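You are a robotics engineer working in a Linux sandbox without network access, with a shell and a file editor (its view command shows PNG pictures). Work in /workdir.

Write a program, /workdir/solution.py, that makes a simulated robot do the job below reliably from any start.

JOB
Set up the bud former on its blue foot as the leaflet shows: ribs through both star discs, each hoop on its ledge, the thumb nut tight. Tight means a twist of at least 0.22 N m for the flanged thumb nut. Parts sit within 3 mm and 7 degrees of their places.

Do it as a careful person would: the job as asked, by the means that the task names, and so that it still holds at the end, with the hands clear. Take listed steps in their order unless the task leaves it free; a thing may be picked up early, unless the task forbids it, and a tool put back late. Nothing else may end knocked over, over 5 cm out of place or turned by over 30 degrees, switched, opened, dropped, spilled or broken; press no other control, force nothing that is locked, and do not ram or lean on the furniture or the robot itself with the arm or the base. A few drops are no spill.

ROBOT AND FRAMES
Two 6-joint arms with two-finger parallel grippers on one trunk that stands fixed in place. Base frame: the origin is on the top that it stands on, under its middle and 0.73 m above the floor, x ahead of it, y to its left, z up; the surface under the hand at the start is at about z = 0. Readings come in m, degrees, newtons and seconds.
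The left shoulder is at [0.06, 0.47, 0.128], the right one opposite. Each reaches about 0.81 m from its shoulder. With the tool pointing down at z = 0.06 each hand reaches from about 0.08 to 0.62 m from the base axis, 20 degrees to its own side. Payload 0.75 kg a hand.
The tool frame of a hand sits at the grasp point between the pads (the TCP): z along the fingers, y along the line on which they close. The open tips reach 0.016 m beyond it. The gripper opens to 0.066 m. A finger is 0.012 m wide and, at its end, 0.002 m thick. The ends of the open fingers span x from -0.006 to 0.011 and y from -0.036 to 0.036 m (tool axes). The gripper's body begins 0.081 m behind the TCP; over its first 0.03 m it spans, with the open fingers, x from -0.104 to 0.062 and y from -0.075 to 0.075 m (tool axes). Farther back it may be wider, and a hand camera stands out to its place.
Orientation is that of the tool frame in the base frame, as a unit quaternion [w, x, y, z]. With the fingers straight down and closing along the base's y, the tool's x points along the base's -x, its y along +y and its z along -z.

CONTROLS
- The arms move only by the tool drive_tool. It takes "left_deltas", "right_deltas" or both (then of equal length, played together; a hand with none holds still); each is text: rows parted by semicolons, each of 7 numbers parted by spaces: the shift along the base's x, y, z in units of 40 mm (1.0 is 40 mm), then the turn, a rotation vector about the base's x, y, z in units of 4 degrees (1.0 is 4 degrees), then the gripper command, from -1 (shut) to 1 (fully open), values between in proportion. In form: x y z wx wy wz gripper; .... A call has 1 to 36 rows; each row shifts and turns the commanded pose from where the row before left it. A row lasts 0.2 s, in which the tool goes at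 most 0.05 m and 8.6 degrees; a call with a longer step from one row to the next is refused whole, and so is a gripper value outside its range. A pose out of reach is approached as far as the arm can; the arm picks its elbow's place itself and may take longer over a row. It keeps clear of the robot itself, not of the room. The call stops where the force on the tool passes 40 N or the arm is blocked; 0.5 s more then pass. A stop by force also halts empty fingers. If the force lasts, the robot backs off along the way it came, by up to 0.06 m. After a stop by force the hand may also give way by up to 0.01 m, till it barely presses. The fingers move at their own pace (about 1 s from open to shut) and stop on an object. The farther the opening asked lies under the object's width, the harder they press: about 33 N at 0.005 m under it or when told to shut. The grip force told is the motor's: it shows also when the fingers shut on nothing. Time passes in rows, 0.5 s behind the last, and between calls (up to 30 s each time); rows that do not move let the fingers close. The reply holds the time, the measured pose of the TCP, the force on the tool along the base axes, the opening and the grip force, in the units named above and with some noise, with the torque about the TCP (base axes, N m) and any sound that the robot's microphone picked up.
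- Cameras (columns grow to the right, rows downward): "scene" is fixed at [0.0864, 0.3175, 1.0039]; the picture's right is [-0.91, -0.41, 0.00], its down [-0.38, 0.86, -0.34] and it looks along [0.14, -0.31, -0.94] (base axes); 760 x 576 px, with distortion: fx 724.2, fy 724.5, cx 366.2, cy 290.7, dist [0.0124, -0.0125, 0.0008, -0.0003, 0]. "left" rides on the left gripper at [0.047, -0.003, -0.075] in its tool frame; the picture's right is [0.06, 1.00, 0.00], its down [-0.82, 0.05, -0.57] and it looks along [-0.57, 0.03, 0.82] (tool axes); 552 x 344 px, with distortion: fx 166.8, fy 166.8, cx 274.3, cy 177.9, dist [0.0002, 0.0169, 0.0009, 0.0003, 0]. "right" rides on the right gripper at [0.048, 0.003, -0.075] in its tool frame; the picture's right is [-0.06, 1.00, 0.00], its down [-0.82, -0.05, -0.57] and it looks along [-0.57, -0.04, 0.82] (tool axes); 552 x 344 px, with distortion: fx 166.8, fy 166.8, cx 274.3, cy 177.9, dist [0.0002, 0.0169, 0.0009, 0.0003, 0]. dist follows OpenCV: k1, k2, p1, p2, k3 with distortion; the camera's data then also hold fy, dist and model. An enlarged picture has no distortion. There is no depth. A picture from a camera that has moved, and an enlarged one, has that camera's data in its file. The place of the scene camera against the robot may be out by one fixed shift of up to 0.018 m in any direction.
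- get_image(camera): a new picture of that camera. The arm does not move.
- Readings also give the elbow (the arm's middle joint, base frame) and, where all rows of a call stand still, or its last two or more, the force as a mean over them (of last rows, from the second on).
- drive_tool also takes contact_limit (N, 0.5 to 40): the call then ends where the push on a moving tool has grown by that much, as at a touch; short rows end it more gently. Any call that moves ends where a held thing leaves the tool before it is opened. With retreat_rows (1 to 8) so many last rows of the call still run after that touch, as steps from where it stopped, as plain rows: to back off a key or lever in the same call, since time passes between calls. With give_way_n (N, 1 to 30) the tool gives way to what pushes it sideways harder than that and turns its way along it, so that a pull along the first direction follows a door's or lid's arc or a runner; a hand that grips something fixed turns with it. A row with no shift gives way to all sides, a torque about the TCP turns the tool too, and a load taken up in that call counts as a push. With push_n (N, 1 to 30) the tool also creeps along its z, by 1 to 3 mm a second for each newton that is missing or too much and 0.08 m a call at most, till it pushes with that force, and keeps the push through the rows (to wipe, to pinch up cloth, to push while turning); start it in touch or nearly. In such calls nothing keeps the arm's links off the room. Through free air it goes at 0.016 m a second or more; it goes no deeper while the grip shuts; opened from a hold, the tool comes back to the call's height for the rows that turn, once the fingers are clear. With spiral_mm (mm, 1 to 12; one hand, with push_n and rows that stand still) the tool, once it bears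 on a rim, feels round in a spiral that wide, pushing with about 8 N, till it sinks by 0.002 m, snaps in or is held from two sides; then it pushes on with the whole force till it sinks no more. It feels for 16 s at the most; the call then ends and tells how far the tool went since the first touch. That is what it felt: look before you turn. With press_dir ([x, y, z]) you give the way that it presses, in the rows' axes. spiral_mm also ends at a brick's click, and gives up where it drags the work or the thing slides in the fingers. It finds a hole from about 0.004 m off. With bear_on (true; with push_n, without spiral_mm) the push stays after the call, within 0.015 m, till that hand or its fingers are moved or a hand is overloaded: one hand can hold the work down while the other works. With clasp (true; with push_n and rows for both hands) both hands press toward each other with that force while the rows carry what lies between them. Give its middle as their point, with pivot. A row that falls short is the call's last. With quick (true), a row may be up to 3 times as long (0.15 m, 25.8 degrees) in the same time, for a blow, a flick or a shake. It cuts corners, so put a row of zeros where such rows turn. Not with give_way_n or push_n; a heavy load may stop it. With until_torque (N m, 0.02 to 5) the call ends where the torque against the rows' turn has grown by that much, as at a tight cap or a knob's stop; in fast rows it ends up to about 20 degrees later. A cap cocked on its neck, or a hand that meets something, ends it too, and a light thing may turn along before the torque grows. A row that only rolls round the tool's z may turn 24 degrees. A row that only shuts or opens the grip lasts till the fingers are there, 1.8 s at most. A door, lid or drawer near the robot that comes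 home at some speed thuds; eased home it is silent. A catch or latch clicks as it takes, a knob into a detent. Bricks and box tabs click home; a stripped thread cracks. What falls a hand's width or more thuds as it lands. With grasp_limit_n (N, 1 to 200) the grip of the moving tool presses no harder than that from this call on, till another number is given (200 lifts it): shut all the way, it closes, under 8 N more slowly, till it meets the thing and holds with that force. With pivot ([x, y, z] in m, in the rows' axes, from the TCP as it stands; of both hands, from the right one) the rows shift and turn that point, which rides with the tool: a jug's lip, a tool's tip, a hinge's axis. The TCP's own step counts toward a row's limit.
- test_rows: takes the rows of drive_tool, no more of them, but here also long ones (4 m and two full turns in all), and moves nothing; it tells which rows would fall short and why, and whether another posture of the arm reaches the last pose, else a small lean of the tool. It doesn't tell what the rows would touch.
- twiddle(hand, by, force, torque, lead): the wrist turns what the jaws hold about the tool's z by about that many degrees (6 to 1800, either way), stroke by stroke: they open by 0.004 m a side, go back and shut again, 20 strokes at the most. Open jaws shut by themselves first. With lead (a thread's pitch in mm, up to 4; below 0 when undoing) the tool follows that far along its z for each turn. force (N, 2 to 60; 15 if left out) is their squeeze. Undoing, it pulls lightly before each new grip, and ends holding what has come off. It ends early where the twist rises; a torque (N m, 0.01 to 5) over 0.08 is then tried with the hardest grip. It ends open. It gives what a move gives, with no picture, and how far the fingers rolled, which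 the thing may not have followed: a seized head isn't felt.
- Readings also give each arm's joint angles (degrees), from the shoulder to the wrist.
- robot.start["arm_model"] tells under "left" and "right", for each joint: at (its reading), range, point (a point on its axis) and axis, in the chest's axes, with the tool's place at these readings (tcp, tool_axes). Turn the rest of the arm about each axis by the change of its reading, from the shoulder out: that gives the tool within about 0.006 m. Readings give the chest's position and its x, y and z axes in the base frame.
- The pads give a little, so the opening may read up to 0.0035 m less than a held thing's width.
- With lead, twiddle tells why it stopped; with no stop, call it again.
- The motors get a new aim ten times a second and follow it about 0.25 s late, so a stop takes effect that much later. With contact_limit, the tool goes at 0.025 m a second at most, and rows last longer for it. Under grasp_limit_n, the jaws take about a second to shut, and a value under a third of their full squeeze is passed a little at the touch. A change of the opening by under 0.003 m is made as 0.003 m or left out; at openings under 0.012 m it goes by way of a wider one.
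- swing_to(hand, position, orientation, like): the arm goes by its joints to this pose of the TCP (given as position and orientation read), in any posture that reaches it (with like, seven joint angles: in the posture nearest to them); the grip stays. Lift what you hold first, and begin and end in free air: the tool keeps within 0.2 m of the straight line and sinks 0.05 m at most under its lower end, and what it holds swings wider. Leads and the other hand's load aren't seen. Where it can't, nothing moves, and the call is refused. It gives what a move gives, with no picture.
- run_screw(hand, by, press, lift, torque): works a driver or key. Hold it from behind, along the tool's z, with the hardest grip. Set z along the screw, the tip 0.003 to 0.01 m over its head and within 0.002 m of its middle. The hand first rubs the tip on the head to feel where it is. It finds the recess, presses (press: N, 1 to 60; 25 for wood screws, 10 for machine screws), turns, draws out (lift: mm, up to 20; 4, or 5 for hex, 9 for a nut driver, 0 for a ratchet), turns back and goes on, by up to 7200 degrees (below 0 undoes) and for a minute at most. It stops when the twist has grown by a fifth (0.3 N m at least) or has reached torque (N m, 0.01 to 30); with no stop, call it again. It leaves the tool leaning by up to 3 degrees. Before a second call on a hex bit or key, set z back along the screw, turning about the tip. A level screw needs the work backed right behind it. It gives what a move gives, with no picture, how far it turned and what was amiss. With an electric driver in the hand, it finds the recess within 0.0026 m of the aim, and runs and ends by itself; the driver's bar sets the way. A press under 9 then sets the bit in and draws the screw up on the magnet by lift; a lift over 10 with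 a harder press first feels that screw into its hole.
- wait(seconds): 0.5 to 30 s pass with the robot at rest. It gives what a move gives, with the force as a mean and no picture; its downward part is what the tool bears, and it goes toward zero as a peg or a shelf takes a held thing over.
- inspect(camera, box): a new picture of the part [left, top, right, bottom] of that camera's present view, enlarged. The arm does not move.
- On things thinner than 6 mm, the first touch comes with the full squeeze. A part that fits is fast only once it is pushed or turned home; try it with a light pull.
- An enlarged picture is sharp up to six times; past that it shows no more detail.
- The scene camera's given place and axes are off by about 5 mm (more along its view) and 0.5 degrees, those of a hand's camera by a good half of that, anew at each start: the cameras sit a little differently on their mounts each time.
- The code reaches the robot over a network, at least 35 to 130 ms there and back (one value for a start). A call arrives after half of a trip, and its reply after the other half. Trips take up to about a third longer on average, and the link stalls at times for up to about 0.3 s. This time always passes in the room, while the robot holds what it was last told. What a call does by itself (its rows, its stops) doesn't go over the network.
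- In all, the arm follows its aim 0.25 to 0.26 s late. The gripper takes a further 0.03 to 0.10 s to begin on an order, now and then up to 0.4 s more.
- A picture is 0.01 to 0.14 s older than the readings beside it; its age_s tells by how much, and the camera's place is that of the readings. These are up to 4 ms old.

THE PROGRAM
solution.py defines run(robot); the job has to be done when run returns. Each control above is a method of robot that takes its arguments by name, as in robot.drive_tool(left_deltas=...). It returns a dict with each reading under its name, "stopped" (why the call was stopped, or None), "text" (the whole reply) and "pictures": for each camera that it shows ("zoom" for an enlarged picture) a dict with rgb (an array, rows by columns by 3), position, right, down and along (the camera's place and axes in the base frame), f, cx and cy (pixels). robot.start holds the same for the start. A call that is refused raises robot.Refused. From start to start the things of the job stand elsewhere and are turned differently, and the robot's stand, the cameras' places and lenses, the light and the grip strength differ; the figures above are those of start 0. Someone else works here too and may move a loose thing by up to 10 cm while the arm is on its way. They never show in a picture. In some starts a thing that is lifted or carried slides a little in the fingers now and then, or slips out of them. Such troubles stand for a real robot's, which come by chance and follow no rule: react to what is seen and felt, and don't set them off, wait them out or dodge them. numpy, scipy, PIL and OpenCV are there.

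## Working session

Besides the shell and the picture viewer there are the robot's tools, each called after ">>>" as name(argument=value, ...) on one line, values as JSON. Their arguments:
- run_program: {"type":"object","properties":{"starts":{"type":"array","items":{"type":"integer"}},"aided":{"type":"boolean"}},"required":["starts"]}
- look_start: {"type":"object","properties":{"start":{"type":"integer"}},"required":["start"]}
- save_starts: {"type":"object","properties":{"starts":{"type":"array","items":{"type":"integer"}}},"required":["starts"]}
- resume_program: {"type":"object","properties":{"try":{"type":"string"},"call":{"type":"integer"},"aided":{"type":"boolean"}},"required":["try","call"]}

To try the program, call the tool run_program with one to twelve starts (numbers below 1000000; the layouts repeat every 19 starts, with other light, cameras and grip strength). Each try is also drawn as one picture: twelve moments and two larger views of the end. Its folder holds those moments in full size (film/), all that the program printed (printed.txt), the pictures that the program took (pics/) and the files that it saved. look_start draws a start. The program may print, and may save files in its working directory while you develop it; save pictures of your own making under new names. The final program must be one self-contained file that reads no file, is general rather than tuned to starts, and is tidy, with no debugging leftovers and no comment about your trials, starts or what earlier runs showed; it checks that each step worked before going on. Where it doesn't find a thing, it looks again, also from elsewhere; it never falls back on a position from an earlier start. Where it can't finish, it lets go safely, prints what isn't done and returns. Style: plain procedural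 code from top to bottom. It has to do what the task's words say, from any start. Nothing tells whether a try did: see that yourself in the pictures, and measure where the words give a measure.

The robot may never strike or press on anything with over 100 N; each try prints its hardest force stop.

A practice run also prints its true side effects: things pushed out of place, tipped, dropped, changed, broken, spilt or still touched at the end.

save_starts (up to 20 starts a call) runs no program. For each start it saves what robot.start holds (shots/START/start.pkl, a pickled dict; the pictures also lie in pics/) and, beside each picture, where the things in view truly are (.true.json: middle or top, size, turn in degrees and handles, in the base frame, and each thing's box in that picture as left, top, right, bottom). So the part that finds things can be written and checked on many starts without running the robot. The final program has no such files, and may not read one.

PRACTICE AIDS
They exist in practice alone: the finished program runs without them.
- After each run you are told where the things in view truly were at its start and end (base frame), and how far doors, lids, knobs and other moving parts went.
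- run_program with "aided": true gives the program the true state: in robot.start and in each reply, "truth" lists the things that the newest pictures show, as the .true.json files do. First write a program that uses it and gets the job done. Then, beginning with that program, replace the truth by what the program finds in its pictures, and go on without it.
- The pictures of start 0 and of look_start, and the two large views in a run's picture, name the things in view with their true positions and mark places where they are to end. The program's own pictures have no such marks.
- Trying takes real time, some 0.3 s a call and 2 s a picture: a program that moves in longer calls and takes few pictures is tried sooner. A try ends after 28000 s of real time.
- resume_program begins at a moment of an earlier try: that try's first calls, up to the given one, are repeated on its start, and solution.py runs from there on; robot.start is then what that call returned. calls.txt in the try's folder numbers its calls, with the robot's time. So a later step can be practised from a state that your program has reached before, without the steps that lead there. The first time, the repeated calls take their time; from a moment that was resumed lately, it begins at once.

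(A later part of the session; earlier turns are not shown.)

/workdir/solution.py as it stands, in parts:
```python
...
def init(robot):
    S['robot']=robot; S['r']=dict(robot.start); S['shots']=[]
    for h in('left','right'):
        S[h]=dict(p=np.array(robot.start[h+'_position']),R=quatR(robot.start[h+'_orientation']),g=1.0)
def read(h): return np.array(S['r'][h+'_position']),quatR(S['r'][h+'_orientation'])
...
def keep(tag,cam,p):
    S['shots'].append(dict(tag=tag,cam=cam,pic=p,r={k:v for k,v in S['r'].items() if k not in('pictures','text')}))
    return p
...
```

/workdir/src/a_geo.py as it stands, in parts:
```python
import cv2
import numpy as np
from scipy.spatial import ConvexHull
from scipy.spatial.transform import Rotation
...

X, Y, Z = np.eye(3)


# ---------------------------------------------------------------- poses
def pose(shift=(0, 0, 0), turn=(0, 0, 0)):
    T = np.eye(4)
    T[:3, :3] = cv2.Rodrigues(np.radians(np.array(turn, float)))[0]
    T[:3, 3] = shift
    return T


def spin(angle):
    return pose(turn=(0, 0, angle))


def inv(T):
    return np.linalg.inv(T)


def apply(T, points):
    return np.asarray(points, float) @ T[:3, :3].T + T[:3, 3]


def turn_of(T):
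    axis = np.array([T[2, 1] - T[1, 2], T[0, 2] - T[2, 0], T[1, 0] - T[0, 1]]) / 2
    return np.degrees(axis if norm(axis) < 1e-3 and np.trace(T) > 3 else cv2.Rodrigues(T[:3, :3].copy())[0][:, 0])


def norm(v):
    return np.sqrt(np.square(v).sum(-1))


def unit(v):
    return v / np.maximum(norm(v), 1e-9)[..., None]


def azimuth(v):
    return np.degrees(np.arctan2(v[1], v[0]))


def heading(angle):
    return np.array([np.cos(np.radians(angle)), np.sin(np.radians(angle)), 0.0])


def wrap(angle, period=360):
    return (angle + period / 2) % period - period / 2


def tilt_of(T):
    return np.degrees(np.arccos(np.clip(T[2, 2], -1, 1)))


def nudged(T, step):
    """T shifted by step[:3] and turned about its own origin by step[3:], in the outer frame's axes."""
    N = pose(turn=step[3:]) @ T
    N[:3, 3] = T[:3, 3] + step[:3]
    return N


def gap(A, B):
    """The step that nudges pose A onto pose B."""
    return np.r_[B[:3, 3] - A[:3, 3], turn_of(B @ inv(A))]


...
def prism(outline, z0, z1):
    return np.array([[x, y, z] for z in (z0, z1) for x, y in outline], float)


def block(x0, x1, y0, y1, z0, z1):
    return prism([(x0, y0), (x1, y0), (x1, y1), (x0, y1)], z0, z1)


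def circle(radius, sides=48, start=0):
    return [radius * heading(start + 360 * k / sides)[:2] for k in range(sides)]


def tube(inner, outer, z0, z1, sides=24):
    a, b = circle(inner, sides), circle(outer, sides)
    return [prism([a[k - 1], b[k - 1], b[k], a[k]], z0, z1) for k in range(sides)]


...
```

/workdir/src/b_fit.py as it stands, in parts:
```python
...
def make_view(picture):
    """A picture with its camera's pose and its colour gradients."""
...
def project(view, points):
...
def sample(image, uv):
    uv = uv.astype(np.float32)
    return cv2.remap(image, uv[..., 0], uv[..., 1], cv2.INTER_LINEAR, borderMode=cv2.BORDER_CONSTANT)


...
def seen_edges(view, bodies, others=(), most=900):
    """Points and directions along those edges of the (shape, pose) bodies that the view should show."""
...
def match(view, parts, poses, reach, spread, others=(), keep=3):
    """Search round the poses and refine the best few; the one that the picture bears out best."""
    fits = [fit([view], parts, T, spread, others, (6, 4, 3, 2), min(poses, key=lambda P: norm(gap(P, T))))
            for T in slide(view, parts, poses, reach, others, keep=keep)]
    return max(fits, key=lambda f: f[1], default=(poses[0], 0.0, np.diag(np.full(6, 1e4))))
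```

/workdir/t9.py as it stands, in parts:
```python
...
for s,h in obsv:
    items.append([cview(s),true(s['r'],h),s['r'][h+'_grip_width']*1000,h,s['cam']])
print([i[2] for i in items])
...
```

```bash
cd /workdir
python3 - <<'E'
s=open('/workdir/src/a_geo.py').read()
i=s.index('def tube(')
s=s[:i]+'''def rod(radius, z0, z1, sides=32):
    return prism(circle(radius, sides), z0, z1)


def around(pieces, count):
    return [apply(spin(360 * k / count), p) for k in range(count) for p in pieces]


def shape(pieces, spacing=1.5):
    """A rigid body made of convex pieces: their bounding planes, and points on its edges and on its skin."""
    planes, rows, skin = [], [], []
    for index, corners in enumerate(pieces):
        hull = ConvexHull(corners)
        planes.append(hull.equations[np.unique(hull.equations.round(4) + 0.0, axis=0, return_index=True)[1]])
        for face, neighbours in enumerate(hull.neighbors):
            triangle = corners[hull.simplices[face]]
            count = int(norm(triangle - np.roll(triangle, 1, 0)).max() / (2.5 * spacing)) + 1
            i, j = np.triu_indices(count + 1)
            skin.append(np.stack([i, j - i, count - j], 1) @ triangle / count)
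            for k, other in enumerate(neighbours):
                n1, n2 = hull.equations[face, :3], hull.equations[other, :3]
                if other > face and n1 @ n2 < 0.9995:
                    a, b = np.delete(triangle, k, 0)
                    count = max(1, round(norm(b - a) / spacing))
                    rows += [[index, *a + (b - a) * (m + 0.5) / count, *unit(b - a), *n1, *n2] for m in range(count)]
    rows, corners = np.array(rows), np.vstack(pieces)
    for index, p in enumerate(planes):
        rows = rows[((rows[:, 1:4] @ p[:, :3].T + p[:, 3]).max(1) > 0.02) | (rows[:, 0] == index)]
    skin = np.vstack([corners, *skin])
    skin = skin[np.unique((skin // (2.5 * spacing)).astype(int), axis=0, return_index=True)[1]]
    middle = (corners.min(0) + corners.max(0)) / 2
    return dict(planes=planes, points=rows[:, 1:4], along=rows[:, 4:7], n1=rows[:, 7:10], n2=rows[:, 10:],
                corners=corners, skin=skin, middle=middle, radius=norm(corners - middle).max())


def hidden(points, eye, bodies):
    """Which points one of the (shape, pose) bodies hides from the eye."""
    out = np.zeros(len(points), bool)
    for body, T in bodies:
        e, p = apply(inv(T), eye), apply(inv(T), points)
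        near = np.flatnonzero(~out & (norm(np.cross(unit(p - e), body["middle"] - e)) < body["radius"]))
        for planes in body["planes"] if len(near) else ():
            start = planes[:, :3] @ e + planes[:, 3] + 0.1
            end = p[near] @ planes[:, :3].T + planes[:, 3] + 0.1
            cross = start / np.where(np.abs(start - end) < 1e-9, 1e-9, start - end)
            enter = np.where(start > 0, np.where(end < 0, cross, 2), 0).max(1)
            leave = np.where((start <= 0) & (end > 0), cross, 1).min(1)
            out[near] |= enter < leave
    return out


def clearance(bodies, cloud):
    """How near the (shape, pose) bodies come to the table or to a point of the cloud, 40 at the most."""
    least = 40
    for body, T in bodies:
        offset = cloud - apply(T, body["middle"])
        near = apply(inv(T), cloud[np.einsum("ij,ij->i", offset, offset) < (body["radius"] + least) ** 2])
        least = min(least, apply(T, body["corners"])[:, 2].min())
        for planes in body["planes"] if len(near) else ():
            least = min(least, (planes[:, :3] @ near.T + planes[:, 3:]).max(0).min())
        if least < 0:
            break
    return least
'''
s=s.replace("X, Y, Z = np.eye(3)\n","X, Y, Z = np.eye(3)\nSAME = np.eye(4)\n")
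open('/workdir/src/a_geo.py','w').write(s)
E
cat > src/c_parts.py <<'E'


# ---------------------------------------------------------------- the parts of the kit

PLATE_TOP, SQUARE_TOP, ROD_TOP, RIB_TOP = 14.3, 153.7, 172.0, 154.3
RACK_TOP, RACK_PITCH = 12.0, 36.0


def foot_pieces():
    walls = [block(16.8, 49.5, 3.43, 6.3, PLATE_TOP, 27.75), block(16.8, 49.5, -6.3, -3.43, PLATE_TOP, 27.75),
             block(16.8, 19.68, -3.43, 3.43, PLATE_TOP, 27.75), block(46.65, 49.5, -3.43, 3.43, PLATE_TOP, 27.75)]
    tip = np.vstack([rod(3.94, SQUARE_TOP, ROD_TOP - 0.9, 24), rod(3.04, SQUARE_TOP, ROD_TOP, 24)])
    return [block(-4.82, 4.82, -4.82, 4.82, PLATE_TOP, SQUARE_TOP), tip, rod(75, 0, PLATE_TOP, 72)] + around(walls, 8)


def disc_pieces(radius):
    """Eight teeth round a core with a square hole. The slots lie at whole multiples of 45 degrees."""
    mouth = np.degrees(np.arcsin(3.4 / radius))
    a, b = (19.3, 3.4), apply(spin(45), (19.3, -3.4, 0))[:2]
    tooth = prism([a, *[radius * heading(t)[:2] for t in np.linspace(mouth, 45 - mouth, 6)], b], 0, 8)
    half = np.array([(5.3, 5.3), a, b, 19.3 * heading(45)[:2]])
    return around([prism([*half, *half * (1, -1)], 0, 8)], 4) + around([tooth], 8)


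def rib_pieces():
    """x runs outward from the former's axis and z upward from the end of the tab."""
    outlines = [[(46, 0), (46, 14.85)], [(46, 14.85), (62.2, 26.8), (70.85, 42.2), (72, 55.2)],
                [(66.1, 55.2), (66.1, 62.5), (63.55, 76.3), (59, 89.3)],
                [(53.1, 89.3), (53.1, 95.6), (49.1, 108.6), (43.1, 119.75)], [(37.1, 119.75), (37.1, 125.6), (27.9, 140)]]
    return [np.array([(r, y, z) for r, z in [(20, o[0][1]), *o, (20, o[-1][1])] for y in (-3, 3)], float) for o in outlines]


def hoop_pieces(radius):
    wire = [(radius + r, 0, z) for r, z in circle(1.6, 8)]
    return around([np.vstack([wire, apply(spin(10), wire)])], 36)


def grasp(point, lean, depth, flip=0, side=0):
    """The tool's pose on a part: it closes along the part's y on the point, which lies depth beyond the TCP."""
    return pose(point, (side, 0, 0)) @ pose(turn=(0, 180 - lean, 0)) @ spin(flip) @ pose((-2.5, 0, -depth))


def sleeve_kind(height):
    ends = [SAME, pose((0, 0, height), (0, 180, 0))]
    return dict(pieces=[rod(12, 0, height), rod(7.45, -0.1, height + 0.1)], colour="black",
                turns=[end @ spin(a) for end in ends for a in range(0, 360, 15)],
                rests=[SAME] + [spin(a) @ pose((-height / 2, 0, 12), (0, 90, 0)) for a in range(0, 180, 12)],
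                grasps=[(0.0, 24, grasp((0, 0, height - 11), lean, 8)) for lean in range(-100, 101, 10)])


def disc_kind(radius, colour):
    """A disc is wider than the jaws, so they pinch two or three of its teeth by the outer corners."""
    grasps = []
    for teeth in (2, 3):
        x, y, _ = radius * heading(22.5 * teeth - np.degrees(np.arcsin(3.4 / radius)))
        for lean, flip, low, turn in product(range(-10, 51, 10), (0, 180), (-2, 1.5), (0, 45)) if y < 30 else ():
            G = grasp((0, 0, 0), lean, 16, flip)
            pad = apply(G, np.vstack([np.linspace((a, 0, 16), (b, 0, -29.4), 90) for a, b in ((-2.6, -19.5), (7.6, 16.4))]))
            lift = low - pad[:, 2].min()
            front = pad[np.abs(pad[:, 2] + lift - 4) < 4, 0].max()
            cost = abs(lean - 15) / 30 + (low > 0) + (teeth == 2)
            grasps.append((cost, 2 * y, spin(turn + 22.5 * teeth) @ pose((3.4 - x - front, 0, lift)) @ G))
    return dict(pieces=disc_pieces(radius), colour=colour, turns=[spin(a) for a in range(0, 360, 90)], grasps=grasps,
                rests=[pose((0, 0, z), (0, 0, a)) for z in (24, 0) for a in range(0, 45, 5)])


def rib_kind():
    grasps = [(abs(lean + 15) / 40 + (z - 70) / 80, 6, grasp((r, 0, z), lean, 8, flip))
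              for (r, z), lean, flip in product(((28, 126), (33, 113), (41, 100), (49, 84), (55, 68)), range(-80, 41, 10), (0, 180))]
    return dict(pieces=rib_pieces(), colour="wood", turns=[SAME], grasps=grasps,
                rests=[spin(a) @ pose((0, 0, 3), (side, 0, 0)) @ pose((-46, 0, -70)) for side in (90, -90) for a in range(0, 360, 6)])


def hoop_kind(radius):
    grasps = [(abs(lean) / 30 + abs(side) / 20, 4, grasp((0, radius, 0), lean, 11.5, flip, side))
              for lean, flip, side in product(range(-30, 31, 15), (0, 180), (0, -15, -30))]
    return dict(pieces=hoop_pieces(radius), colour="steel", turns=[spin(a) for a in np.arange(0, 360, 22.5)],
                grasps=grasps, rests=[pose((0, 0, 30)), pose((0, 0, 2))])


def nut_kind():
    return dict(pieces=[rod(27, 0, 3.8), rod(15, 3.8, 20, 12), rod(4.5, -0.1, 20.1)], colour="brass",
                turns=[spin(a) for a in range(0, 360, 30)], rests=[spin(a) for a in (0, 10, 20)],
                grasps=[(abs(lean) / 8, 29, spin(15) @ grasp((0, 0, 13), lean, 10)) for lean in range(-30, 31, 10)])


def make_kinds():
    """For each kind of part: its shape, the turns that map it onto itself, its ways to rest and to be held."""
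    kinds = {"short sleeve": sleeve_kind(36), "long sleeve": sleeve_kind(52),
             "wide disc": disc_kind(42, "red"), "narrow disc": disc_kind(33, "yellow"), "rib": rib_kind(),
             "large hoop": hoop_kind(69.5), "middle hoop": hoop_kind(56.5), "small hoop": hoop_kind(40.5),
             "nut": nut_kind(), "foot": dict(pieces=foot_pieces(), colour="blue", rests=[spin(a) for a in range(0, 45, 5)])}
    for kind in kinds.values():
        kind["body"] = shape(kind["pieces"])
        kind["hull"] = shape([np.vstack(kind["pieces"])], 10)
    return kinds


KINDS = make_kinds()
SEAT_HEIGHTS = {"short sleeve": 14.3, "wide disc": 50.3, "long sleeve": 58.3, "narrow disc": 110.3, "rib": PLATE_TOP,
                "large hoop": 71.5, "middle hoop": 105.6, "small hoop": 136.0, "nut": RIB_TOP}
RACK = shape([block(-2.8, 69, -20, 7 * RACK_PITCH + 20, -RACK_TOP, 0)]
             + [block(16.5, 49.4, k * RACK_PITCH - 5.3, k * RACK_PITCH + 5.3, 0, 13.1) for k in range(8)], 2.5)
LEAFLET = shape([apply(pose(turn=(0, 30.5, 0)), block(0, 1, -212, 212, 0, 300))], 5)
E
git mv src/c_arm.py src/d_arm.py 2>/dev/null || mv src/c_arm.py src/d_arm_old.txt
cat > src/d_arm.py <<'E'


# ---------------------------------------------------------------- the arms' geometry

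# Joints: the waist's azimuth, the upper arm's lean, the elbow's bend, and the wrist's roll, pitch and twist.
LOWEST = np.array([-125, -40, 14, -150, 16, -163])
HIGHEST = np.array([125, 78, 152, 150, 122, 163])
DEAD_BAND = np.array([0.25, 1.0, 0.4, 0.3, 0.4, 0.35])
FULL_OPENING = 66.0


def finger_shape(side):
    cuts = [prism(np.array([(x0, y0), (x1, y0), (x1, y1), (x0, y1)]) * (1, side), z, z)
            for x0, x1, y0, y1, z in ((-2.6, 7.6, 0, 1.7, 16), (-19.5, 16.4, 4.8, 21.8, -29.4), (-31, 31, 7, 30, -48), (-31, 31, 9, 31, -81))]
    return shape([np.vstack(cuts[:2]), np.vstack(cuts[1:])], 3)


FINGERS = {side: finger_shape(side) for side in (1, -1)}
GRIPPER = shape([block(-108, 66, -79, 79, -135, -77), block(-55, 55, -55, 55, -235, -135)], 6)
FOREARM = shape([block(-50, 50, -50, 50, -330, 30)], 8)

state = {}
arms = {}
things = {}
fixtures = {}


def make_arm(model, chest):
    """An arm's size, and its calibration: joint offsets, the camera's offset on its mount, and the joints' sag."""
    point, tcp = np.array(model["point"]) * 1000, np.array(model["tcp"]) * 1000
    return dict(shoulder=point[1] + np.array(chest) * 1000, upper=norm(point[3] - point[1]), fore=norm(point[5] - point[3]),
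                hand=norm(tcp - point[5]), cal=np.zeros(16), grip=1.0, load=None, hold=SAME)


def links(arm, q):
    """Poses of the forearm at the wrist and of the tool."""
    elbow = pose(arm["shoulder"], (0, 0, q[0])) @ pose(turn=(0, q[1], 0)) @ pose((0, 0, arm["upper"]), (0, q[2], 0))
    wrist = elbow @ pose((0, 0, arm["fore"]), (0, 0, q[3]))
    return wrist, wrist @ pose(turn=(0, q[4], 0)) @ pose((0, 0, arm["hand"]), (0, 0, q[5]))


def joints_for(arm, T):
    """Elbow-up joint angles that put the tool at T; the arm is stretched where T is out of reach."""
    d = T[:3, 3] - arm["hand"] * T[:3, 2] - arm["shoulder"]
    a, b = arm["upper"], arm["fore"]
    c = min(max(norm(d), 50), a + b - 1e-3)
    bend = np.degrees(np.arccos((c * c - a * a - b * b) / (2 * a * b)))
    lean = np.degrees(np.arccos(unit(d)[2]) - np.arccos((a * a + c * c - b * b) / (2 * a * c)))
    W = (spin(azimuth(d)) @ pose(turn=(0, lean + bend, 0)))[:3, :3].T @ T[:3, :3]
    return np.array([azimuth(d), lean, bend, azimuth(W[:, 2]), tilt_of(W), azimuth(W[2] * (-1, 1, 0))])


def joint_errors(cal, q):
    """How far the joints truly are from what their motors read: a fixed offset and a sag under weight."""
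    lean, fore, roll, pitch = np.radians([q[1], q[1] + q[2], q[3], q[4]])
    weight = [np.sin(lean), np.sin(fore), -np.sin(fore) * np.sin(roll) * np.sin(pitch),
              np.sin(fore) * np.cos(roll) * np.cos(pitch) + np.cos(fore) * np.sin(pitch)]
    return cal[:6] + np.r_[0, cal[12:] * weight, 0]


def tool_at(arm, q):
    """Where the tool truly is when the motors read q."""
    return links(arm, q + joint_errors(arm["cal"], q))[1]


def joints_to(arm, T):
    """What the motors must read for the tool to be truly at T."""
    q = joints_for(arm, T)
    return q - joint_errors(arm["cal"], q - arm["cal"][:6])


def strain(arm, q):
    """How awkward a posture is; endless beyond the joints' ranges or with the elbow out to the side of the table."""
    spare = np.minimum(q - LOWEST, HIGHEST - q)
    sideways = arm["upper"] * np.sin(np.radians(q[1] - 11)) * np.sin(np.radians(q[0])) * np.sign(arm["shoulder"][1])
    return np.inf if spare.min() < 0 or sideways > 60 else np.exp(-spare / 12).sum() + (q[3] / 120) ** 2


def solids(arm, q, opening):
    wrist, tool = links(arm, q + joint_errors(arm["cal"], q))
    return [(body, tool @ pose((0, side * opening / 2, 0))) for side, body in FINGERS.items()] + [(GRIPPER, tool), (FOREARM, wrist)]
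E
cat > src/e_move.py <<'E'


# ---------------------------------------------------------------- moving the arms

class Trouble(Exception):
    """A step did not come out as it should."""


def other(hand):
    return "right" if hand == "left" else "left"


def read_pose(hand):
    w, x, y, z = state["readings"][hand + "_orientation"]
    return pose(np.array(state["readings"][hand + "_position"]) * 1000, Rotation.from_quat([x, y, z, w]).as_rotvec(degrees=True))


def joints_now(hand):
    return joints_for(arms[hand], read_pose(hand))


def tool_pose(hand):
    return tool_at(arms[hand], joints_now(hand))


def opening_now(hand):
    return state["readings"][hand + "_grip_width"] * 1000


def play(hand, steps, **options):
    """Drive the hand by the steps, one row each."""
    arm = arms[hand]
    for first in range(0, len(steps), 36):
        rows = ["%.5f %.5f %.5f %.5f %.5f %.5f %.3f" % (*s[:3] / 40, *s[3:] / 4, arm["grip"]) for s in steps[first:first + 36]]
        reply = state["robot"].drive_tool(**{hand + "_deltas": "; ".join(rows)}, **options)
        state["readings"].update(reply)
        if reply["stopped"]:
            arm["aim"] = read_pose(hand)
            raise Trouble(f"the {hand} hand was stopped: {reply['stopped']}")


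def drive(hand, path, **options):
    """Command the motors through the joint angles of the path."""
    arm, steps = arms[hand], []
    for q in path:
        T = links(arm, q)[1]
        step, arm["aim"] = gap(arm["aim"], T), T
        count = int(max(norm(step[:3]) / 45, norm(step[3:]) / 8)) + 1
        steps += [step / count] * count
    play(hand, steps, **options)


def led(path):
    """The path after its first point, with each joint led by its dead band in the direction that it moves."""
    path = np.array(path)
    return list(path[1:] + DEAD_BAND * np.clip(np.diff(path, axis=0) / 0.06, -1, 1))


def follow(hand, path, free=True):
    """Follow the path and come to rest at its end. In free air, what is missed tells where the command really is."""
    arm, rows = arms[hand], led(path)
    drive(hand, rows + [rows[-1]] * 2 + [path[-1]])
    if free:
        arm["aim"] = nudged(arm["aim"], 0.5 * gap(arm["aim"], read_pose(hand)))


def line(hand, A, B, pace):
    step = gap(A, B)
    count = int(max(norm(step[:3]) / pace, norm(step[3:]) / 3)) + 1
    return [joints_to(arms[hand], nudged(A, step * k / count)) for k in range(count + 1)]


def glide(hand, T, pace=6, free=True):
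    """Move the tool straight to T by pace millimetres a row."""
    follow(hand, line(hand, tool_pose(hand), T, pace), free)


def settle(hand, T, within=(0.8, 0.8, 1.3), point=(0, 0, 0), tries=6):
    """Nudge the tool until a point that rides on it is within these distances of where T puts it."""
    for _ in range(tries):
        now = tool_pose(hand)
        miss, turn = apply(T, point) - apply(now, point), gap(now, T)[3:]
        if (np.abs(miss) < within).all() and norm(turn) < 0.7:
            return
        goal = nudged(now, np.r_[0, 0, 0, turn * (norm(turn) > 0.45)])
        glide(hand, pose(apply(T, point) - apply(goal, point)) @ goal)


def set_jaws(hand, opening, **options):
    arms[hand]["grip"] = min(2 * opening / FULL_OPENING - 1, 1)
    play(hand, [np.zeros(6)], **options)


def body_of(name):
    return KINDS[things[name]["kind"]]["body"]


def bodies(without=()):
    """Shape and pose of each part whose place is known, those in a hand included."""
    for hand, arm in arms.items():
        if arm["load"]:
            things[arm["load"]]["T"] = tool_pose(hand) @ arm["hold"]
    return [(body_of(name), t["T"]) for name, t in things.items() if t["T"] is not None and name not in without]


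def obstacles(hand, without=()):
    """Points on all that the hand must not touch."""
    idle = other(hand)
    solid = [*bodies([*without, arms[hand]["load"]]), *fixtures.values(), *solids(arms[idle], joints_now(idle), opening_now(idle))]
    return np.vstack([apply(T, body["skin"]) for body, T in solid])


def room(hand, q, cloud):
    """The clearance of the hand and its load in a posture."""
    arm = arms[hand]
    load = [(KINDS[things[arm["load"]]["kind"]]["hull"], tool_at(arm, q) @ arm["hold"])] if arm["load"] else []
    return clearance(load + solids(arm, q, opening_now(hand)), cloud)


def spaced(arm, stops, pace):
    """Joint angles through the stops, about pace millimetres apart at the hand."""
    path = [stops[0]]
    for a, b in zip(stops, stops[1:]):
        places = [tool_at(arm, q) for q in np.linspace(a, b, 5)]
        steps = np.array([gap(A, B) for A, B in zip(places, places[1:])])
        length = max(norm(steps[:, :3]).sum(), 4 * norm(steps[:, 3:]).sum(), 4 * np.abs(b - a).max())
        path += list(np.linspace(a, b, int(length / pace) + 2)[1:])
    return path


def raised(arm, q, shift):
    """A posture with the hand shifted as far as the arm reaches."""
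    T = pose(shift) @ tool_at(arm, q)
    wrist = T[:3, 3] - arm["hand"] * T[:3, 2] - arm["shoulder"]
    high = joints_to(arm, pose(unit(wrist) * min(0, 590 - norm(wrist))) @ T)
    high[5] = q[5] + wrap(high[5] - q[5])
    return np.clip(high, LOWEST + 1, HIGHEST - 1)


def route(hand, goal):
    """Postures on a way to the goal that keeps clear of everything: straight, over the top, or round about."""
    arm, start, cloud, rng = arms[hand], joints_now(hand), obstacles(hand), np.random.default_rng(0)
    ends = [(room(hand, q, cloud), tool_at(arm, q)) for q in (start, goal)]

    def clear(q, margin):
        away = [(space, gap(T, tool_at(arm, q))) for space, T in ends]
        needed = min(margin, *[space - 1.5 + 0.12 * max(norm(d[:3]) + norm(d[3:]) - 20, 0) for space, d in away])
        return room(hand, q, cloud) >= needed

    lifts = sorted(product((0, 30, 60, 100, 150, 200), repeat=2), key=sum)
    for margin in (20, 10):
        for k in range(260):
            shifts = np.outer(lifts[k], Z) if k < len(lifts) else rng.uniform((-90, -90, 0), (90, 90, 200), (2, 3))
            stops = [start, raised(arm, start, shifts[0]), raised(arm, goal, shifts[1]), goal] if k else [start, goal]
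            if k > 100:
                stops.insert(2, raised(arm, (stops[1] + stops[2]) / 2, rng.uniform((-150, -150, 0), (150, 150, 150))))
            path = spaced(arm, stops, 14)[1:-1]
            if all(strain(arm, q) < np.inf for q in path[2:]) and all(clear(q, margin) for q in rng.permutation(path)):
                return stops
    raise Trouble(f"no free way for the {hand} hand")


def travel(hand, goal):
    """Go to a posture by a free way, slowly at its two ends."""
    path = spaced(arms[hand], route(hand, goal), 7)
    picked, k = [], 0
    while k < len(path) - 1:
        picked.append(path[k])
        k += min(4, 1 + min(k, len(path) - k - 1) // 5)
    follow(hand, picked + [goal])


def park(hand):
    """Bring the hand to rest high above its own side of the table."""
    arm = arms[hand]
    goal = joints_to(arm, pose(arm["shoulder"] + (290, 0, 120), (0, 165, 0)))
    if np.abs(goal - joints_now(hand)).max() > 5:
        travel(hand, goal)
E
cat > src/f_look.py <<'E'


# ---------------------------------------------------------------- cameras and calibration

def eye_pose(arm, q, cal):
    return links(arm, q + joint_errors(cal, q))[1] @ pose(cal[6:9], cal[9:12]) @ arm["mount"]


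def picture(camera, points, margin=0):
    """A new view, enlarged to the points and a margin of millimetres round them."""
    whole = dict(state["lenses"][camera])
    if camera in arms:
        whole["T"] = eye_pose(arms[camera], joints_now(camera), arms[camera]["cal"])
    size = np.array(whole["rgb"].shape[1::-1])
    points = np.vstack([np.array(points) + margin * s * whole["T"][:3, k] for s in (-1, 1) for k in (0, 1)])
    uv = np.clip(project(whole, points), 0, size)
    span = np.round(size * np.clip((np.ptp(uv, axis=0) / size).max(), 1 / 6, 1))
    corner = np.clip(np.round((uv.min(0) + uv.max(0) - span) / 2), 0, size - span)
    view = make_view(state["robot"].inspect(camera=camera, box=[int(v) for v in [*corner, *corner + span]])["pictures"]["zoom"])
    view["fingers"] = [b for hand in arms for b in solids(arms[hand], joints_now(hand), opening_now(hand))[:2 if hand == camera else 4]]
    if camera in arms:
        arm = arms[camera]
        view["q"] = joints_for(arm, view["T"] @ inv(arm["mount"]))
        view["T"] = eye_pose(arm, view["q"], arm["cal"])
    else:
        view["T"] = whole["T"]
    return view


def calibrate(hand, view, T, cov):
    """Add a sighting of the foot, and fit both arms' calibration and the foot's place to all sightings so far."""
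    cov = cov + np.diag(np.square([0.3, 0.3, 0.3, 0.08, 0.08, 0.08]))
    state["sightings"].append((hand, view["q"], inv(view["T"]) @ T, np.linalg.cholesky(np.linalg.inv(cov)).T))
    spread = np.tile([3, 1, 1, 4, 3, 3, 3, 3, 3, 0.3, 0.3, 0.3, 0.4, 0.4, 0.4, 0.6], 2)
    F = things["foot"]["T"]

    def misses(x):
        foot, cal = pose((x[32], x[33], 0), (0, 0, x[34])), dict(zip(arms, (x[:16], x[16:32])))
        each = [weight @ gap(foot, eye_pose(arms[h], q, cal[h]) @ seen) for h, q, seen, weight in state["sightings"]]
        return np.concatenate([x[:32] / spread, (x[32:34] - F[:2, 3]) / 20] + [m / (1 + m @ m / 25) ** 0.25 for m in each])

    x = least_squares(misses, np.r_[arms["left"]["cal"], arms["right"]["cal"], F[:2, 3], azimuth(F[:3, 0])], max_nfev=8).x
    arms["left"]["cal"], arms["right"]["cal"], things["foot"]["T"] = x[:16], x[16:32], pose((x[32], x[33], 0), (0, 0, x[34]))
    view["T"] = eye_pose(arms[hand], view["q"], arms[hand]["cal"])
    log("cal", hand, len(state["sightings"]), x[32:], gap(things["foot"]["T"], view["T"] @ state["sightings"][-1][2]), arms[hand]["cal"])


def vantage(hand, target, distance, turn=0, tilt=40, roll=0):
    """A free posture whose camera looks at the target about as asked: turned from the arm's own side, and tilted."""
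    arm, cloud, options = arms[hand], obstacles(hand), []
    for far, a, b in product((1, 1.15, 1.3), range(-60, 61, 20), (-20, -10, 0, 10, 20, 30)):
        gaze = spin(azimuth(target - arm["shoulder"]) + turn + a) @ pose(turn=(0, 180 - tilt - b, 0))
        T = pose(target) @ gaze @ spin(roll) @ pose((0, 0, -far * distance), (0, 43, 0)) @ pose(-arm["mount"][:3, 3])
        q = joints_to(arm, T)
        options.append((strain(arm, q) + 8 * (far - 1) + abs(a) / 30 + abs(b) / 15, q))
    for cost, q in sorted(options, key=lambda o: o[0]):
        if cost < np.inf and room(hand, q, cloud) > 25:
            return q
    raise Trouble(f"the {hand} hand finds no place to look from")


def sight_foot_roughly(hand):
    """The first sighting, while the hand's true direction is unknown: the foot is the large blue patch."""
    F = things["foot"]["T"]
    view = picture(hand, [F[:3, 3] + 30 * Z], 150)
    red, green, blue = cv2.GaussianBlur(view["rgb"], (0, 0), 2).astype(float).transpose(2, 0, 1)
    count, _, stats, middles = cv2.connectedComponentsWithStats(((blue > 1.25 * red + 5) & (blue > green)).astype(np.uint8))
    if count < 2:
        return view, F, 0.0, None
    k, eye = 1 + stats[1:, 4].argmax(), view["T"][:3, 3]
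    expected, seen = unit(F[:3, 3] + 14 * Z - eye), unit(view["T"][:3, :3] @ np.r_[(middles[k] - view["centre"]) / view["f"], 1])
    F = pose(eye, np.degrees(np.cross(expected, seen))) @ pose(-eye) @ F
    poses = [pose(seen * far) @ F @ spin(a) for far in (-25, -12, 0, 12, 25) for a in range(-12, 13, 4)]
    return view, *match(view, [(body_of("foot"), SAME)], poses, 25, (20, 20, 20, 5, 5, 5), bodies(["foot"]), keep=5)


def calibrate_hand(hand):
    """Look at the foot from several sides, since the readings are off by some degrees."""
    done = 0
    for turn, tilt, roll in ((0, 35, 0), (45, 40, 0), (45, 40, 45), (0, 55, 0), (-45, 40, -45), (-45, 40, 0), (0, 35, 50), (0, 35, -50)):
        F = things["foot"]["T"]
        travel(hand, vantage(hand, F[:3, 3] + 50 * Z, 290, turn, tilt, roll))
        if done:
            view = picture(hand, [F[:3, 3] + 10 * Z, F[:3, 3] + 110 * Z], 80)
            T, share, cov = match(view, [(body_of("foot"), SAME)], [F @ spin(a) for a in (-4, -2, 0, 2, 4)], 50, (12, 12, 12, 3, 3, 3), bodies(["foot"]))
        else:
            view, T, share, cov = sight_foot_roughly(hand)
        keep("cal", view, share=share, T=T)
        if share > 0.45:
            calibrate(hand, view, *fit([view], [(body_of("foot"), SAME)], T, (20, 20, 20, 5, 5, 5), bodies(["foot"]), (3, 2, 2))[::2])
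            done += 1
        if done == 6:
            return
    if done < 4:
        raise Trouble(f"the {hand} camera does not find the foot")
E
cat > src/z_debug.py <<'E'


import pickle, time, traceback
np.set_printoptions(precision=2, suppress=True, linewidth=200)
LOG = open("log.txt", "w")
KEPT = [0]
T0 = time.time()


def log(*a):
    print("%6.1f %4d" % (state["readings"]["clock"], time.time() - T0), *[round(float(x), 2) if isinstance(x, (float, np.floating)) else x for x in a], file=LOG, flush=True)


def keep(tag, view, **k):
    KEPT[0] += 1
    log("pic", KEPT[0], tag, *[(n, round(float(v), 2)) for n, v in k.items() if np.isscalar(v)])
    d = {n: v for n, v in view.items() if isinstance(n, str) and n not in ("slopes", "fingers", "rgb")}
    d["png"] = cv2.imencode(".png", view["rgb"])[1]
    d.update(tag=tag, info=k, things={n: dict(t) for n, t in things.items()}, fixtures={n: f[1] for n, f in fixtures.items()},
             arms={h: dict(a) for h, a in arms.items()}, readings={n: v for n, v in state["readings"].items() if n not in ("pictures", "text", "truth")})
    with open("views.pkl", "ab") as f:
        pickle.dump(d, f)
E
python3 - <<'E'
s=open('/workdir/src/a_geo.py').read()
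s=s.replace("import cv2\nimport numpy as np\n","from itertools import product\n\nimport cv2\nimport numpy as np\nfrom scipy.optimize import least_squares\n")
open('/workdir/src/a_geo.py','w').write(s)
E
cat > src/g_find.py <<'E'


# ---------------------------------------------------------------- finding the parts

def table_grid(spacing):
    """Places on that part of the table where the parts of the kit may lie."""
    back = fixtures["leaflet"][1][0, 3]
    return np.array([(x, y, 0) for x in np.arange(30 + spacing / 2, back + spacing / 2, spacing) for y in np.arange(-300 + spacing / 2, 500, spacing)])


def find_leaflet(view):
    poses = [pose((540, y, 0), (0, 0, a)) for y in (-100, 0, 100) for a in range(-12, 13, 2)]
    T, share, _ = match(view, [(LEAFLET, SAME)], poses, 70, (50, 60, 3, 0.5, 0.5, 6))
    log("leaflet", T[:3, 3], share)
    return pose((T[0, 3] - 10, T[1, 3], 0), (0, 0, azimuth(T[:3, 0]))) if share > 0.4 else None


def find_foot(view):
    red, green, blue = cv2.GaussianBlur(view["rgb"], (0, 0), 2).astype(np.float32).transpose(2, 0, 1)
    mask = ((blue > 1.25 * red + 5) & (blue > green)).astype(np.float32)
    places = table_grid(6) + PLATE_TOP * Z
    plate = np.array([(x, y, 0) for r in (30, 50, 68) for x, y in circle(r, 12)])
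    cover = sample(mask, project(view, places[:, None] + plate)).mean(1)
    place = places[cover > 0.9 * cover.max()].mean(0) * (1, 1, 0)
    T, share, _ = match(view, [(body_of("foot"), SAME)], [pose(place) @ R for R in KINDS["foot"]["rests"]], 20, (20, 20, 2, 0.5, 0.5, 5))
    log("foot", place, cover.max(), T[:3, 3], turn_of(T), share)
    return pose(T[:3, 3] * (1, 1, 0), (0, 0, wrap(azimuth(T[:3, 0]), 45))) if share > 0.4 and cover.max() > 0.4 else None


def start_up(robot):
    start = robot.start
    state.update(robot=robot, readings=dict(start), sightings=[], lenses={c: make_view(p) for c, p in start["pictures"].items()})
    for hand in ("left", "right"):
        arm = arms[hand] = make_arm(start["arm_model"][hand], start["chest position"])
        arm.update(aim=read_pose(hand), mount=inv(read_pose(hand)) @ state["lenses"][hand]["T"])
        fixtures[hand + " base"] = shape([rod(110, 0, 25), rod(70, 25, 170)], 6), pose(arm["shoulder"] * (1, 1, 0))
    for name in [*KINDS, *[f"rib {k + 1}" for k in range(8)]]:
        if name != "rib":
            things[name] = dict(kind="rib" if name.startswith("rib") else name, T=None, placed=False)
    fixtures["pole"] = shape([rod(50, 0, 70), rod(30, 70, 600)], 5), SAME
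    fixtures["other work"] = shape([block(170, 700, -800, -330, 0, 110)], 8), SAME
    fixtures["other leaflet"] = LEAFLET, pose((470, -560, 0))
    fixtures["unseen"] = shape([block(40, 540, -330, 440, 0, 165)], 8), SAME
    leaflet = find_leaflet(state["lenses"]["scene"])
    fixtures["leaflet"] = LEAFLET, pose((470, 0, 0)) if leaflet is None else leaflet
E
cat > exp.py <<'E'


def run(robot):
    try:
        start_up(robot)
        park("left"); park("right")
        view = picture("scene", table_grid(50))
        keep("scene", view)
        things["foot"]["T"] = find_foot(view)
        for hand in ("right", "left"):
            calibrate_hand(hand)
            for x, y in dict(right=((150, -80), (300, -200), (450, -60), (330, 100)), left=((130, 80), (160, 290), (420, 330), (430, 130)))[hand]:
                try:
                    travel(hand, vantage(hand, np.array([x, y, 0.]), 330, 0, 30))
                    keep("survey", picture(hand, [(x, y, 0)], 170))
                except Trouble as e:
                    log(e)
            park(hand)
        keep("scene", picture("scene", table_grid(50)))
    except Exception:
        log(traceback.format_exc()); print(traceback.format_exc()[-400:])
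E
cat > build.sh <<'E'
#!/bin/bash
cd /workdir; cat src/[a-y]_*.py src/z_debug.py ${1:-exp.py} > solution.py
E
chmod +x build.sh; ./build.sh; cat > dev.py <<'E'
import pickle,glob,sys,time,os,json
for f in sorted(glob.glob('/workdir/src/[a-y]_*.py')): exec(compile(open(f).read(),f,'exec'))
np.set_printoptions(precision=2,suppress=True,linewidth=200)
QUIET=[False]
def log(*a):
    if not QUIET[0]: print(*[round(float(x), 2) if isinstance(x, (float, np.floating)) else x for x in a])
def keep(*a,**k): pass
def rundir(n,s='*'): return glob.glob('/workdir/runs/%03d_*start%s'%(n,s))[0]
def views(n,s='*'):
    out=[None]
    with open(rundir(n,s)+'/views.pkl','rb') as f:
        while True:
            try: out.append(pickle.load(f))
            except Exception: return out
def restore(d):
    """set globals as they were when the view was kept; return the view"""
    things.clear(); things.update({n:dict(t) for n,t in d['things'].items()}); arms.update({h:dict(a) for h,a in d['arms'].items()}); state['readings']=d['readings']
    for n,T in d['fixtures'].items():
        if n in fixtures: fixtures[n]=(fixtures[n][0],T)
        elif n=='leaflet': fixtures[n]=(LEAFLET,T)
        elif n=='rack': fixtures[n]=(RACK,T)
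    v=make_view(dict(rgb=cv2.imdecode(d['png'],1),right=X,down=Y,along=Z,position=(0,0,0),f=1,cx=0,cy=0))
    v.update({k:d[k] for k in ('T','f','centre','dist','q') if k in d})
    cam=min(arms,key=lambda h:norm(tool_pose(h)[:3,3]-v['T'][:3,3])) if 'q' in d else 'scene'; v['camera']=cam
    v['fingers']=[b for hand in arms for b in solids(arms[hand], joints_now(hand), opening_now(hand))[:2 if hand == cam else 4]]
    return v
def overlay(view,bs,others=(),sc=1.0,col=(0,255,0),im=None,text=''):
    if im is None: im=cv2.resize(view['rgb'],None,fx=sc,fy=sc,interpolation=cv2.INTER_CUBIC if sc>1 else cv2.INTER_AREA)
    if len(bs):
        p,a=seen_edges(view,bs,others,1500)
        for u,v in (project(view,p)+0.5)*sc-0.5: cv2.circle(im,(int(u*16),int(v*16)),9,col,-1,cv2.LINE_AA,4)
    if text: cv2.putText(im,text,(4,14),0,0.5,(0,0,0),3,cv2.LINE_AA); cv2.putText(im,text,(4,14),0,0.5,(255,255,0),1,cv2.LINE_AA)
    return im
def show(ims,cols=2,name='a'):
    h=max(i.shape[0] for i in ims);w=max(i.shape[1] for i in ims)
    g=np.zeros((h*((len(ims)+cols-1)//cols),w*cols,3),np.uint8)
    for k,i in enumerate(ims): g[(k//cols)*h:(k//cols)*h+i.shape[0],(k%cols)*w:(k%cols)*w+i.shape[1]]=i
    cv2.imwrite(f'/workdir/v/{name}.png',g[...,::-1])
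def back(view,uv,z):
    d=view['T'][:3,:3]@np.r_[(np.array(uv)-view['centre'])/view['f'],1]; e=view['T'][:3,3]
    return e+d*(z-e[2])/d[2]
class Mock:
    """kinematic stand-in: rows move the pose exactly"""
    def __init__(s,n):
        s.start=pickle.load(open(f'/workdir/shots/{n}/start.pkl','rb')); s.r={k:v for k,v in s.start.items() if k!='pictures'}; s.rows=0
    def drive_tool(s,**k):
        for h in('left','right'):
            for row in k.get(h+'_deltas','').split(';') if h+'_deltas' in k else ():
                v=np.array(row.split(),float); assert norm(v[:3])*40<=50 and norm(v[3:6])*4<=8.6,row
                w,x,y,z=s.r[h+'_orientation']; q=(Rotation.from_rotvec(v[3:6]*4,degrees=True)*Rotation.from_quat([x,y,z,w])).as_quat()
                s.r[h+'_orientation']=[q[3],*q[:3]]; s.r[h+'_position']=np.array(s.r[h+'_position'])+v[:3]*0.04; s.r[h+'_grip_width']=(v[6]+1)*0.033; s.r['clock']+=0.2
        s.r['clock']+=0.6
        return dict(s.r)
E
cat > t13.py <<'E'
t=__import__('time').time()
from dev import *
print('import',time.time()-t,{k:(len(v['body']['points']),len(v['body']['skin']),len(v.get('grasps',()))) for k,v in KINDS.items()})
for s in (0,12):
    m=Mock(s); t=time.time(); start_up(m); print({k:len(f[0]['skin']) for k,f in fixtures.items()},time.time()-t)
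    park('left');park('right'); print(m.r['clock'],joints_now('left'),time.time()-t)
    things['foot']['T']=F=pose((340,-30,0))
    for hand in('right','left'):
        for turn, tilt, roll in ((0, 35, 0), (45, 40, 0), (45, 40, 45), (0, 55, 0), (-45, 40, -45), (-45, 40, 0), (0, 35, 50), (0, 35, -50)):
            travel(hand, vantage(hand, F[:3, 3] + 50 * Z, 290, turn, tilt, roll)); print(hand,joints_now(hand).round(),tool_pose(hand)[:3,3].round(),round(m.r['clock']),round(time.time()-t,1))
        park(hand)
E
python3 t13.py
```

```text
import 1.2628493309020996 {'short sleeve': (960, 440, 21), 'long sleeve': (1312, 600, 21), 'wide disc': (1088, 1023, 56), 'narrow disc': (896, 660, 112), 'rib': (518, 766, 130), 'large hoop': (2304, 390, 30), 'middle hoop': (1908, 328, 30), 'small hoop': (1440, 248, 30), 'nut': (608, 584, 7), 'foot': (3204, 4708, 0)}
leaflet [521.58  36.94   4.89] 0.83
{'left base': 815, 'right base': 815, 'pole': 1116, 'other work': 1744, 'other leaflet': 1022, 'unseen': 2976, 'leaflet': 1022} 0.7606058120727539
10.999999999999995 [  0.   -11.57  99.02  -0.    77.55   0.  ] 0.8115530014038086
right [ 57.  18.  68.  -0. 102.  -0.] [ 259. -163.  242.] 17 0.9
right [ 51.  36.  48. -10. 105. -53.] [ 368. -143.  218.] 21 0.9
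right [ 43.  36.  50.  22. 114.   3.] [ 315. -142.  219.] 27 1.0
right [57.  5. 89.  0. 84. -1.] [ 242. -189.  213.] 31 1.0
right [ 79.  22.  68. -25. 106.   9.] [ 208. -131.  233.] 35 1.0
right [ 63.  34.  50.  10. 104.  53.] [227. -58. 218.] 40 1.1
right [ 46.  30.  60.  30. 102.  34.] [ 278. -107.  229.] 43 1.1
right [ 69.  30.  58. -30. 102. -35.] [ 302. -117.  231.] 50 1.2
left [-60.  29.  52.   0. 107.   0.] [267. 107. 242.] 62 1.3
left [-74.  35.  46.  -3. 101. -59.] [176.  20. 228.] 67 1.3
left [-80.  33.  53.  26. 109.  -4.] [214.  78. 233.] 72 1.4
left [-60.  15.  77.  -0.  86.   1.] [252. 134. 213.] 76 1.4
left [-41.  33.  53. -26. 109.   5.] [318. 138. 230.] 80 1.4
left [-47.  36.  43.   3. 102.  60.] [390. 134. 228.] 85 1.5
left [-71.  43.  37.  32. 109.  40.] [308.  58. 231.] 89 1.5
left [-50.  42.  40. -31. 108. -39.] [283.  50. 228.] 95 1.6
leaflet [489.31  55.58   1.64] 0.82
{'left base': 815, 'right base': 815, 'pole': 1116, 'other work': 1744, 'other leaflet': 1022, 'unseen': 2976, 'leaflet': 1022} 0.7273592948913574
10.799999999999995 [  0.   -11.58  99.05  -0.    77.53  -0.  ] 0.7785491943359375
right [ 57.  18.  68.  -0. 102.  -0.] [ 260. -162.  242.] 16 0.8
right [ 51.  36.  47. -10. 105. -53.] [ 368. -141.  217.] 21 0.9
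right [ 43.  37.  50.  22. 114.   3.] [ 316. -141.  218.] 27 0.9
right [57.  6. 88.  0. 84. -1.] [ 243. -188.  212.] 31 1.0
right [ 79.  23.  68. -25. 106.   9.] [ 208. -130.  232.] 35 1.0
right [ 63.  35.  49.  10. 104.  53.] [229. -58. 217.] 40 1.1
right [ 45.  30.  59.  30. 102.  34.] [ 279. -106.  228.] 43 1.1
right [ 69.  31.  58. -30. 102. -35.] [ 302. -116.  230.] 50 1.2
left [-60.  29.  52.   0. 107.   0.] [266. 106. 242.] 62 1.2
left [-75.  35.  46.  -3. 101. -59.] [176.  18. 228.] 67 1.3
left [-80.  33.  53.  26. 109.  -5.] [213.  78. 232.] 72 1.3
left [-60.  15.  77.  -0.  86.   0.] [251. 133. 213.] 76 1.4
left [-41.  33.  53. -26. 109.   5.] [317. 137. 230.] 80 1.4
left [-47.  36.  44.   3. 101.  59.] [388. 134. 228.] 85 1.5
left [-71.  43.  38.  32. 108.  40.] [306.  59. 230.] 88 1.5
left [-50.  42.  39. -31. 108. -39.] [283.  49. 229.] 95 1.6
```

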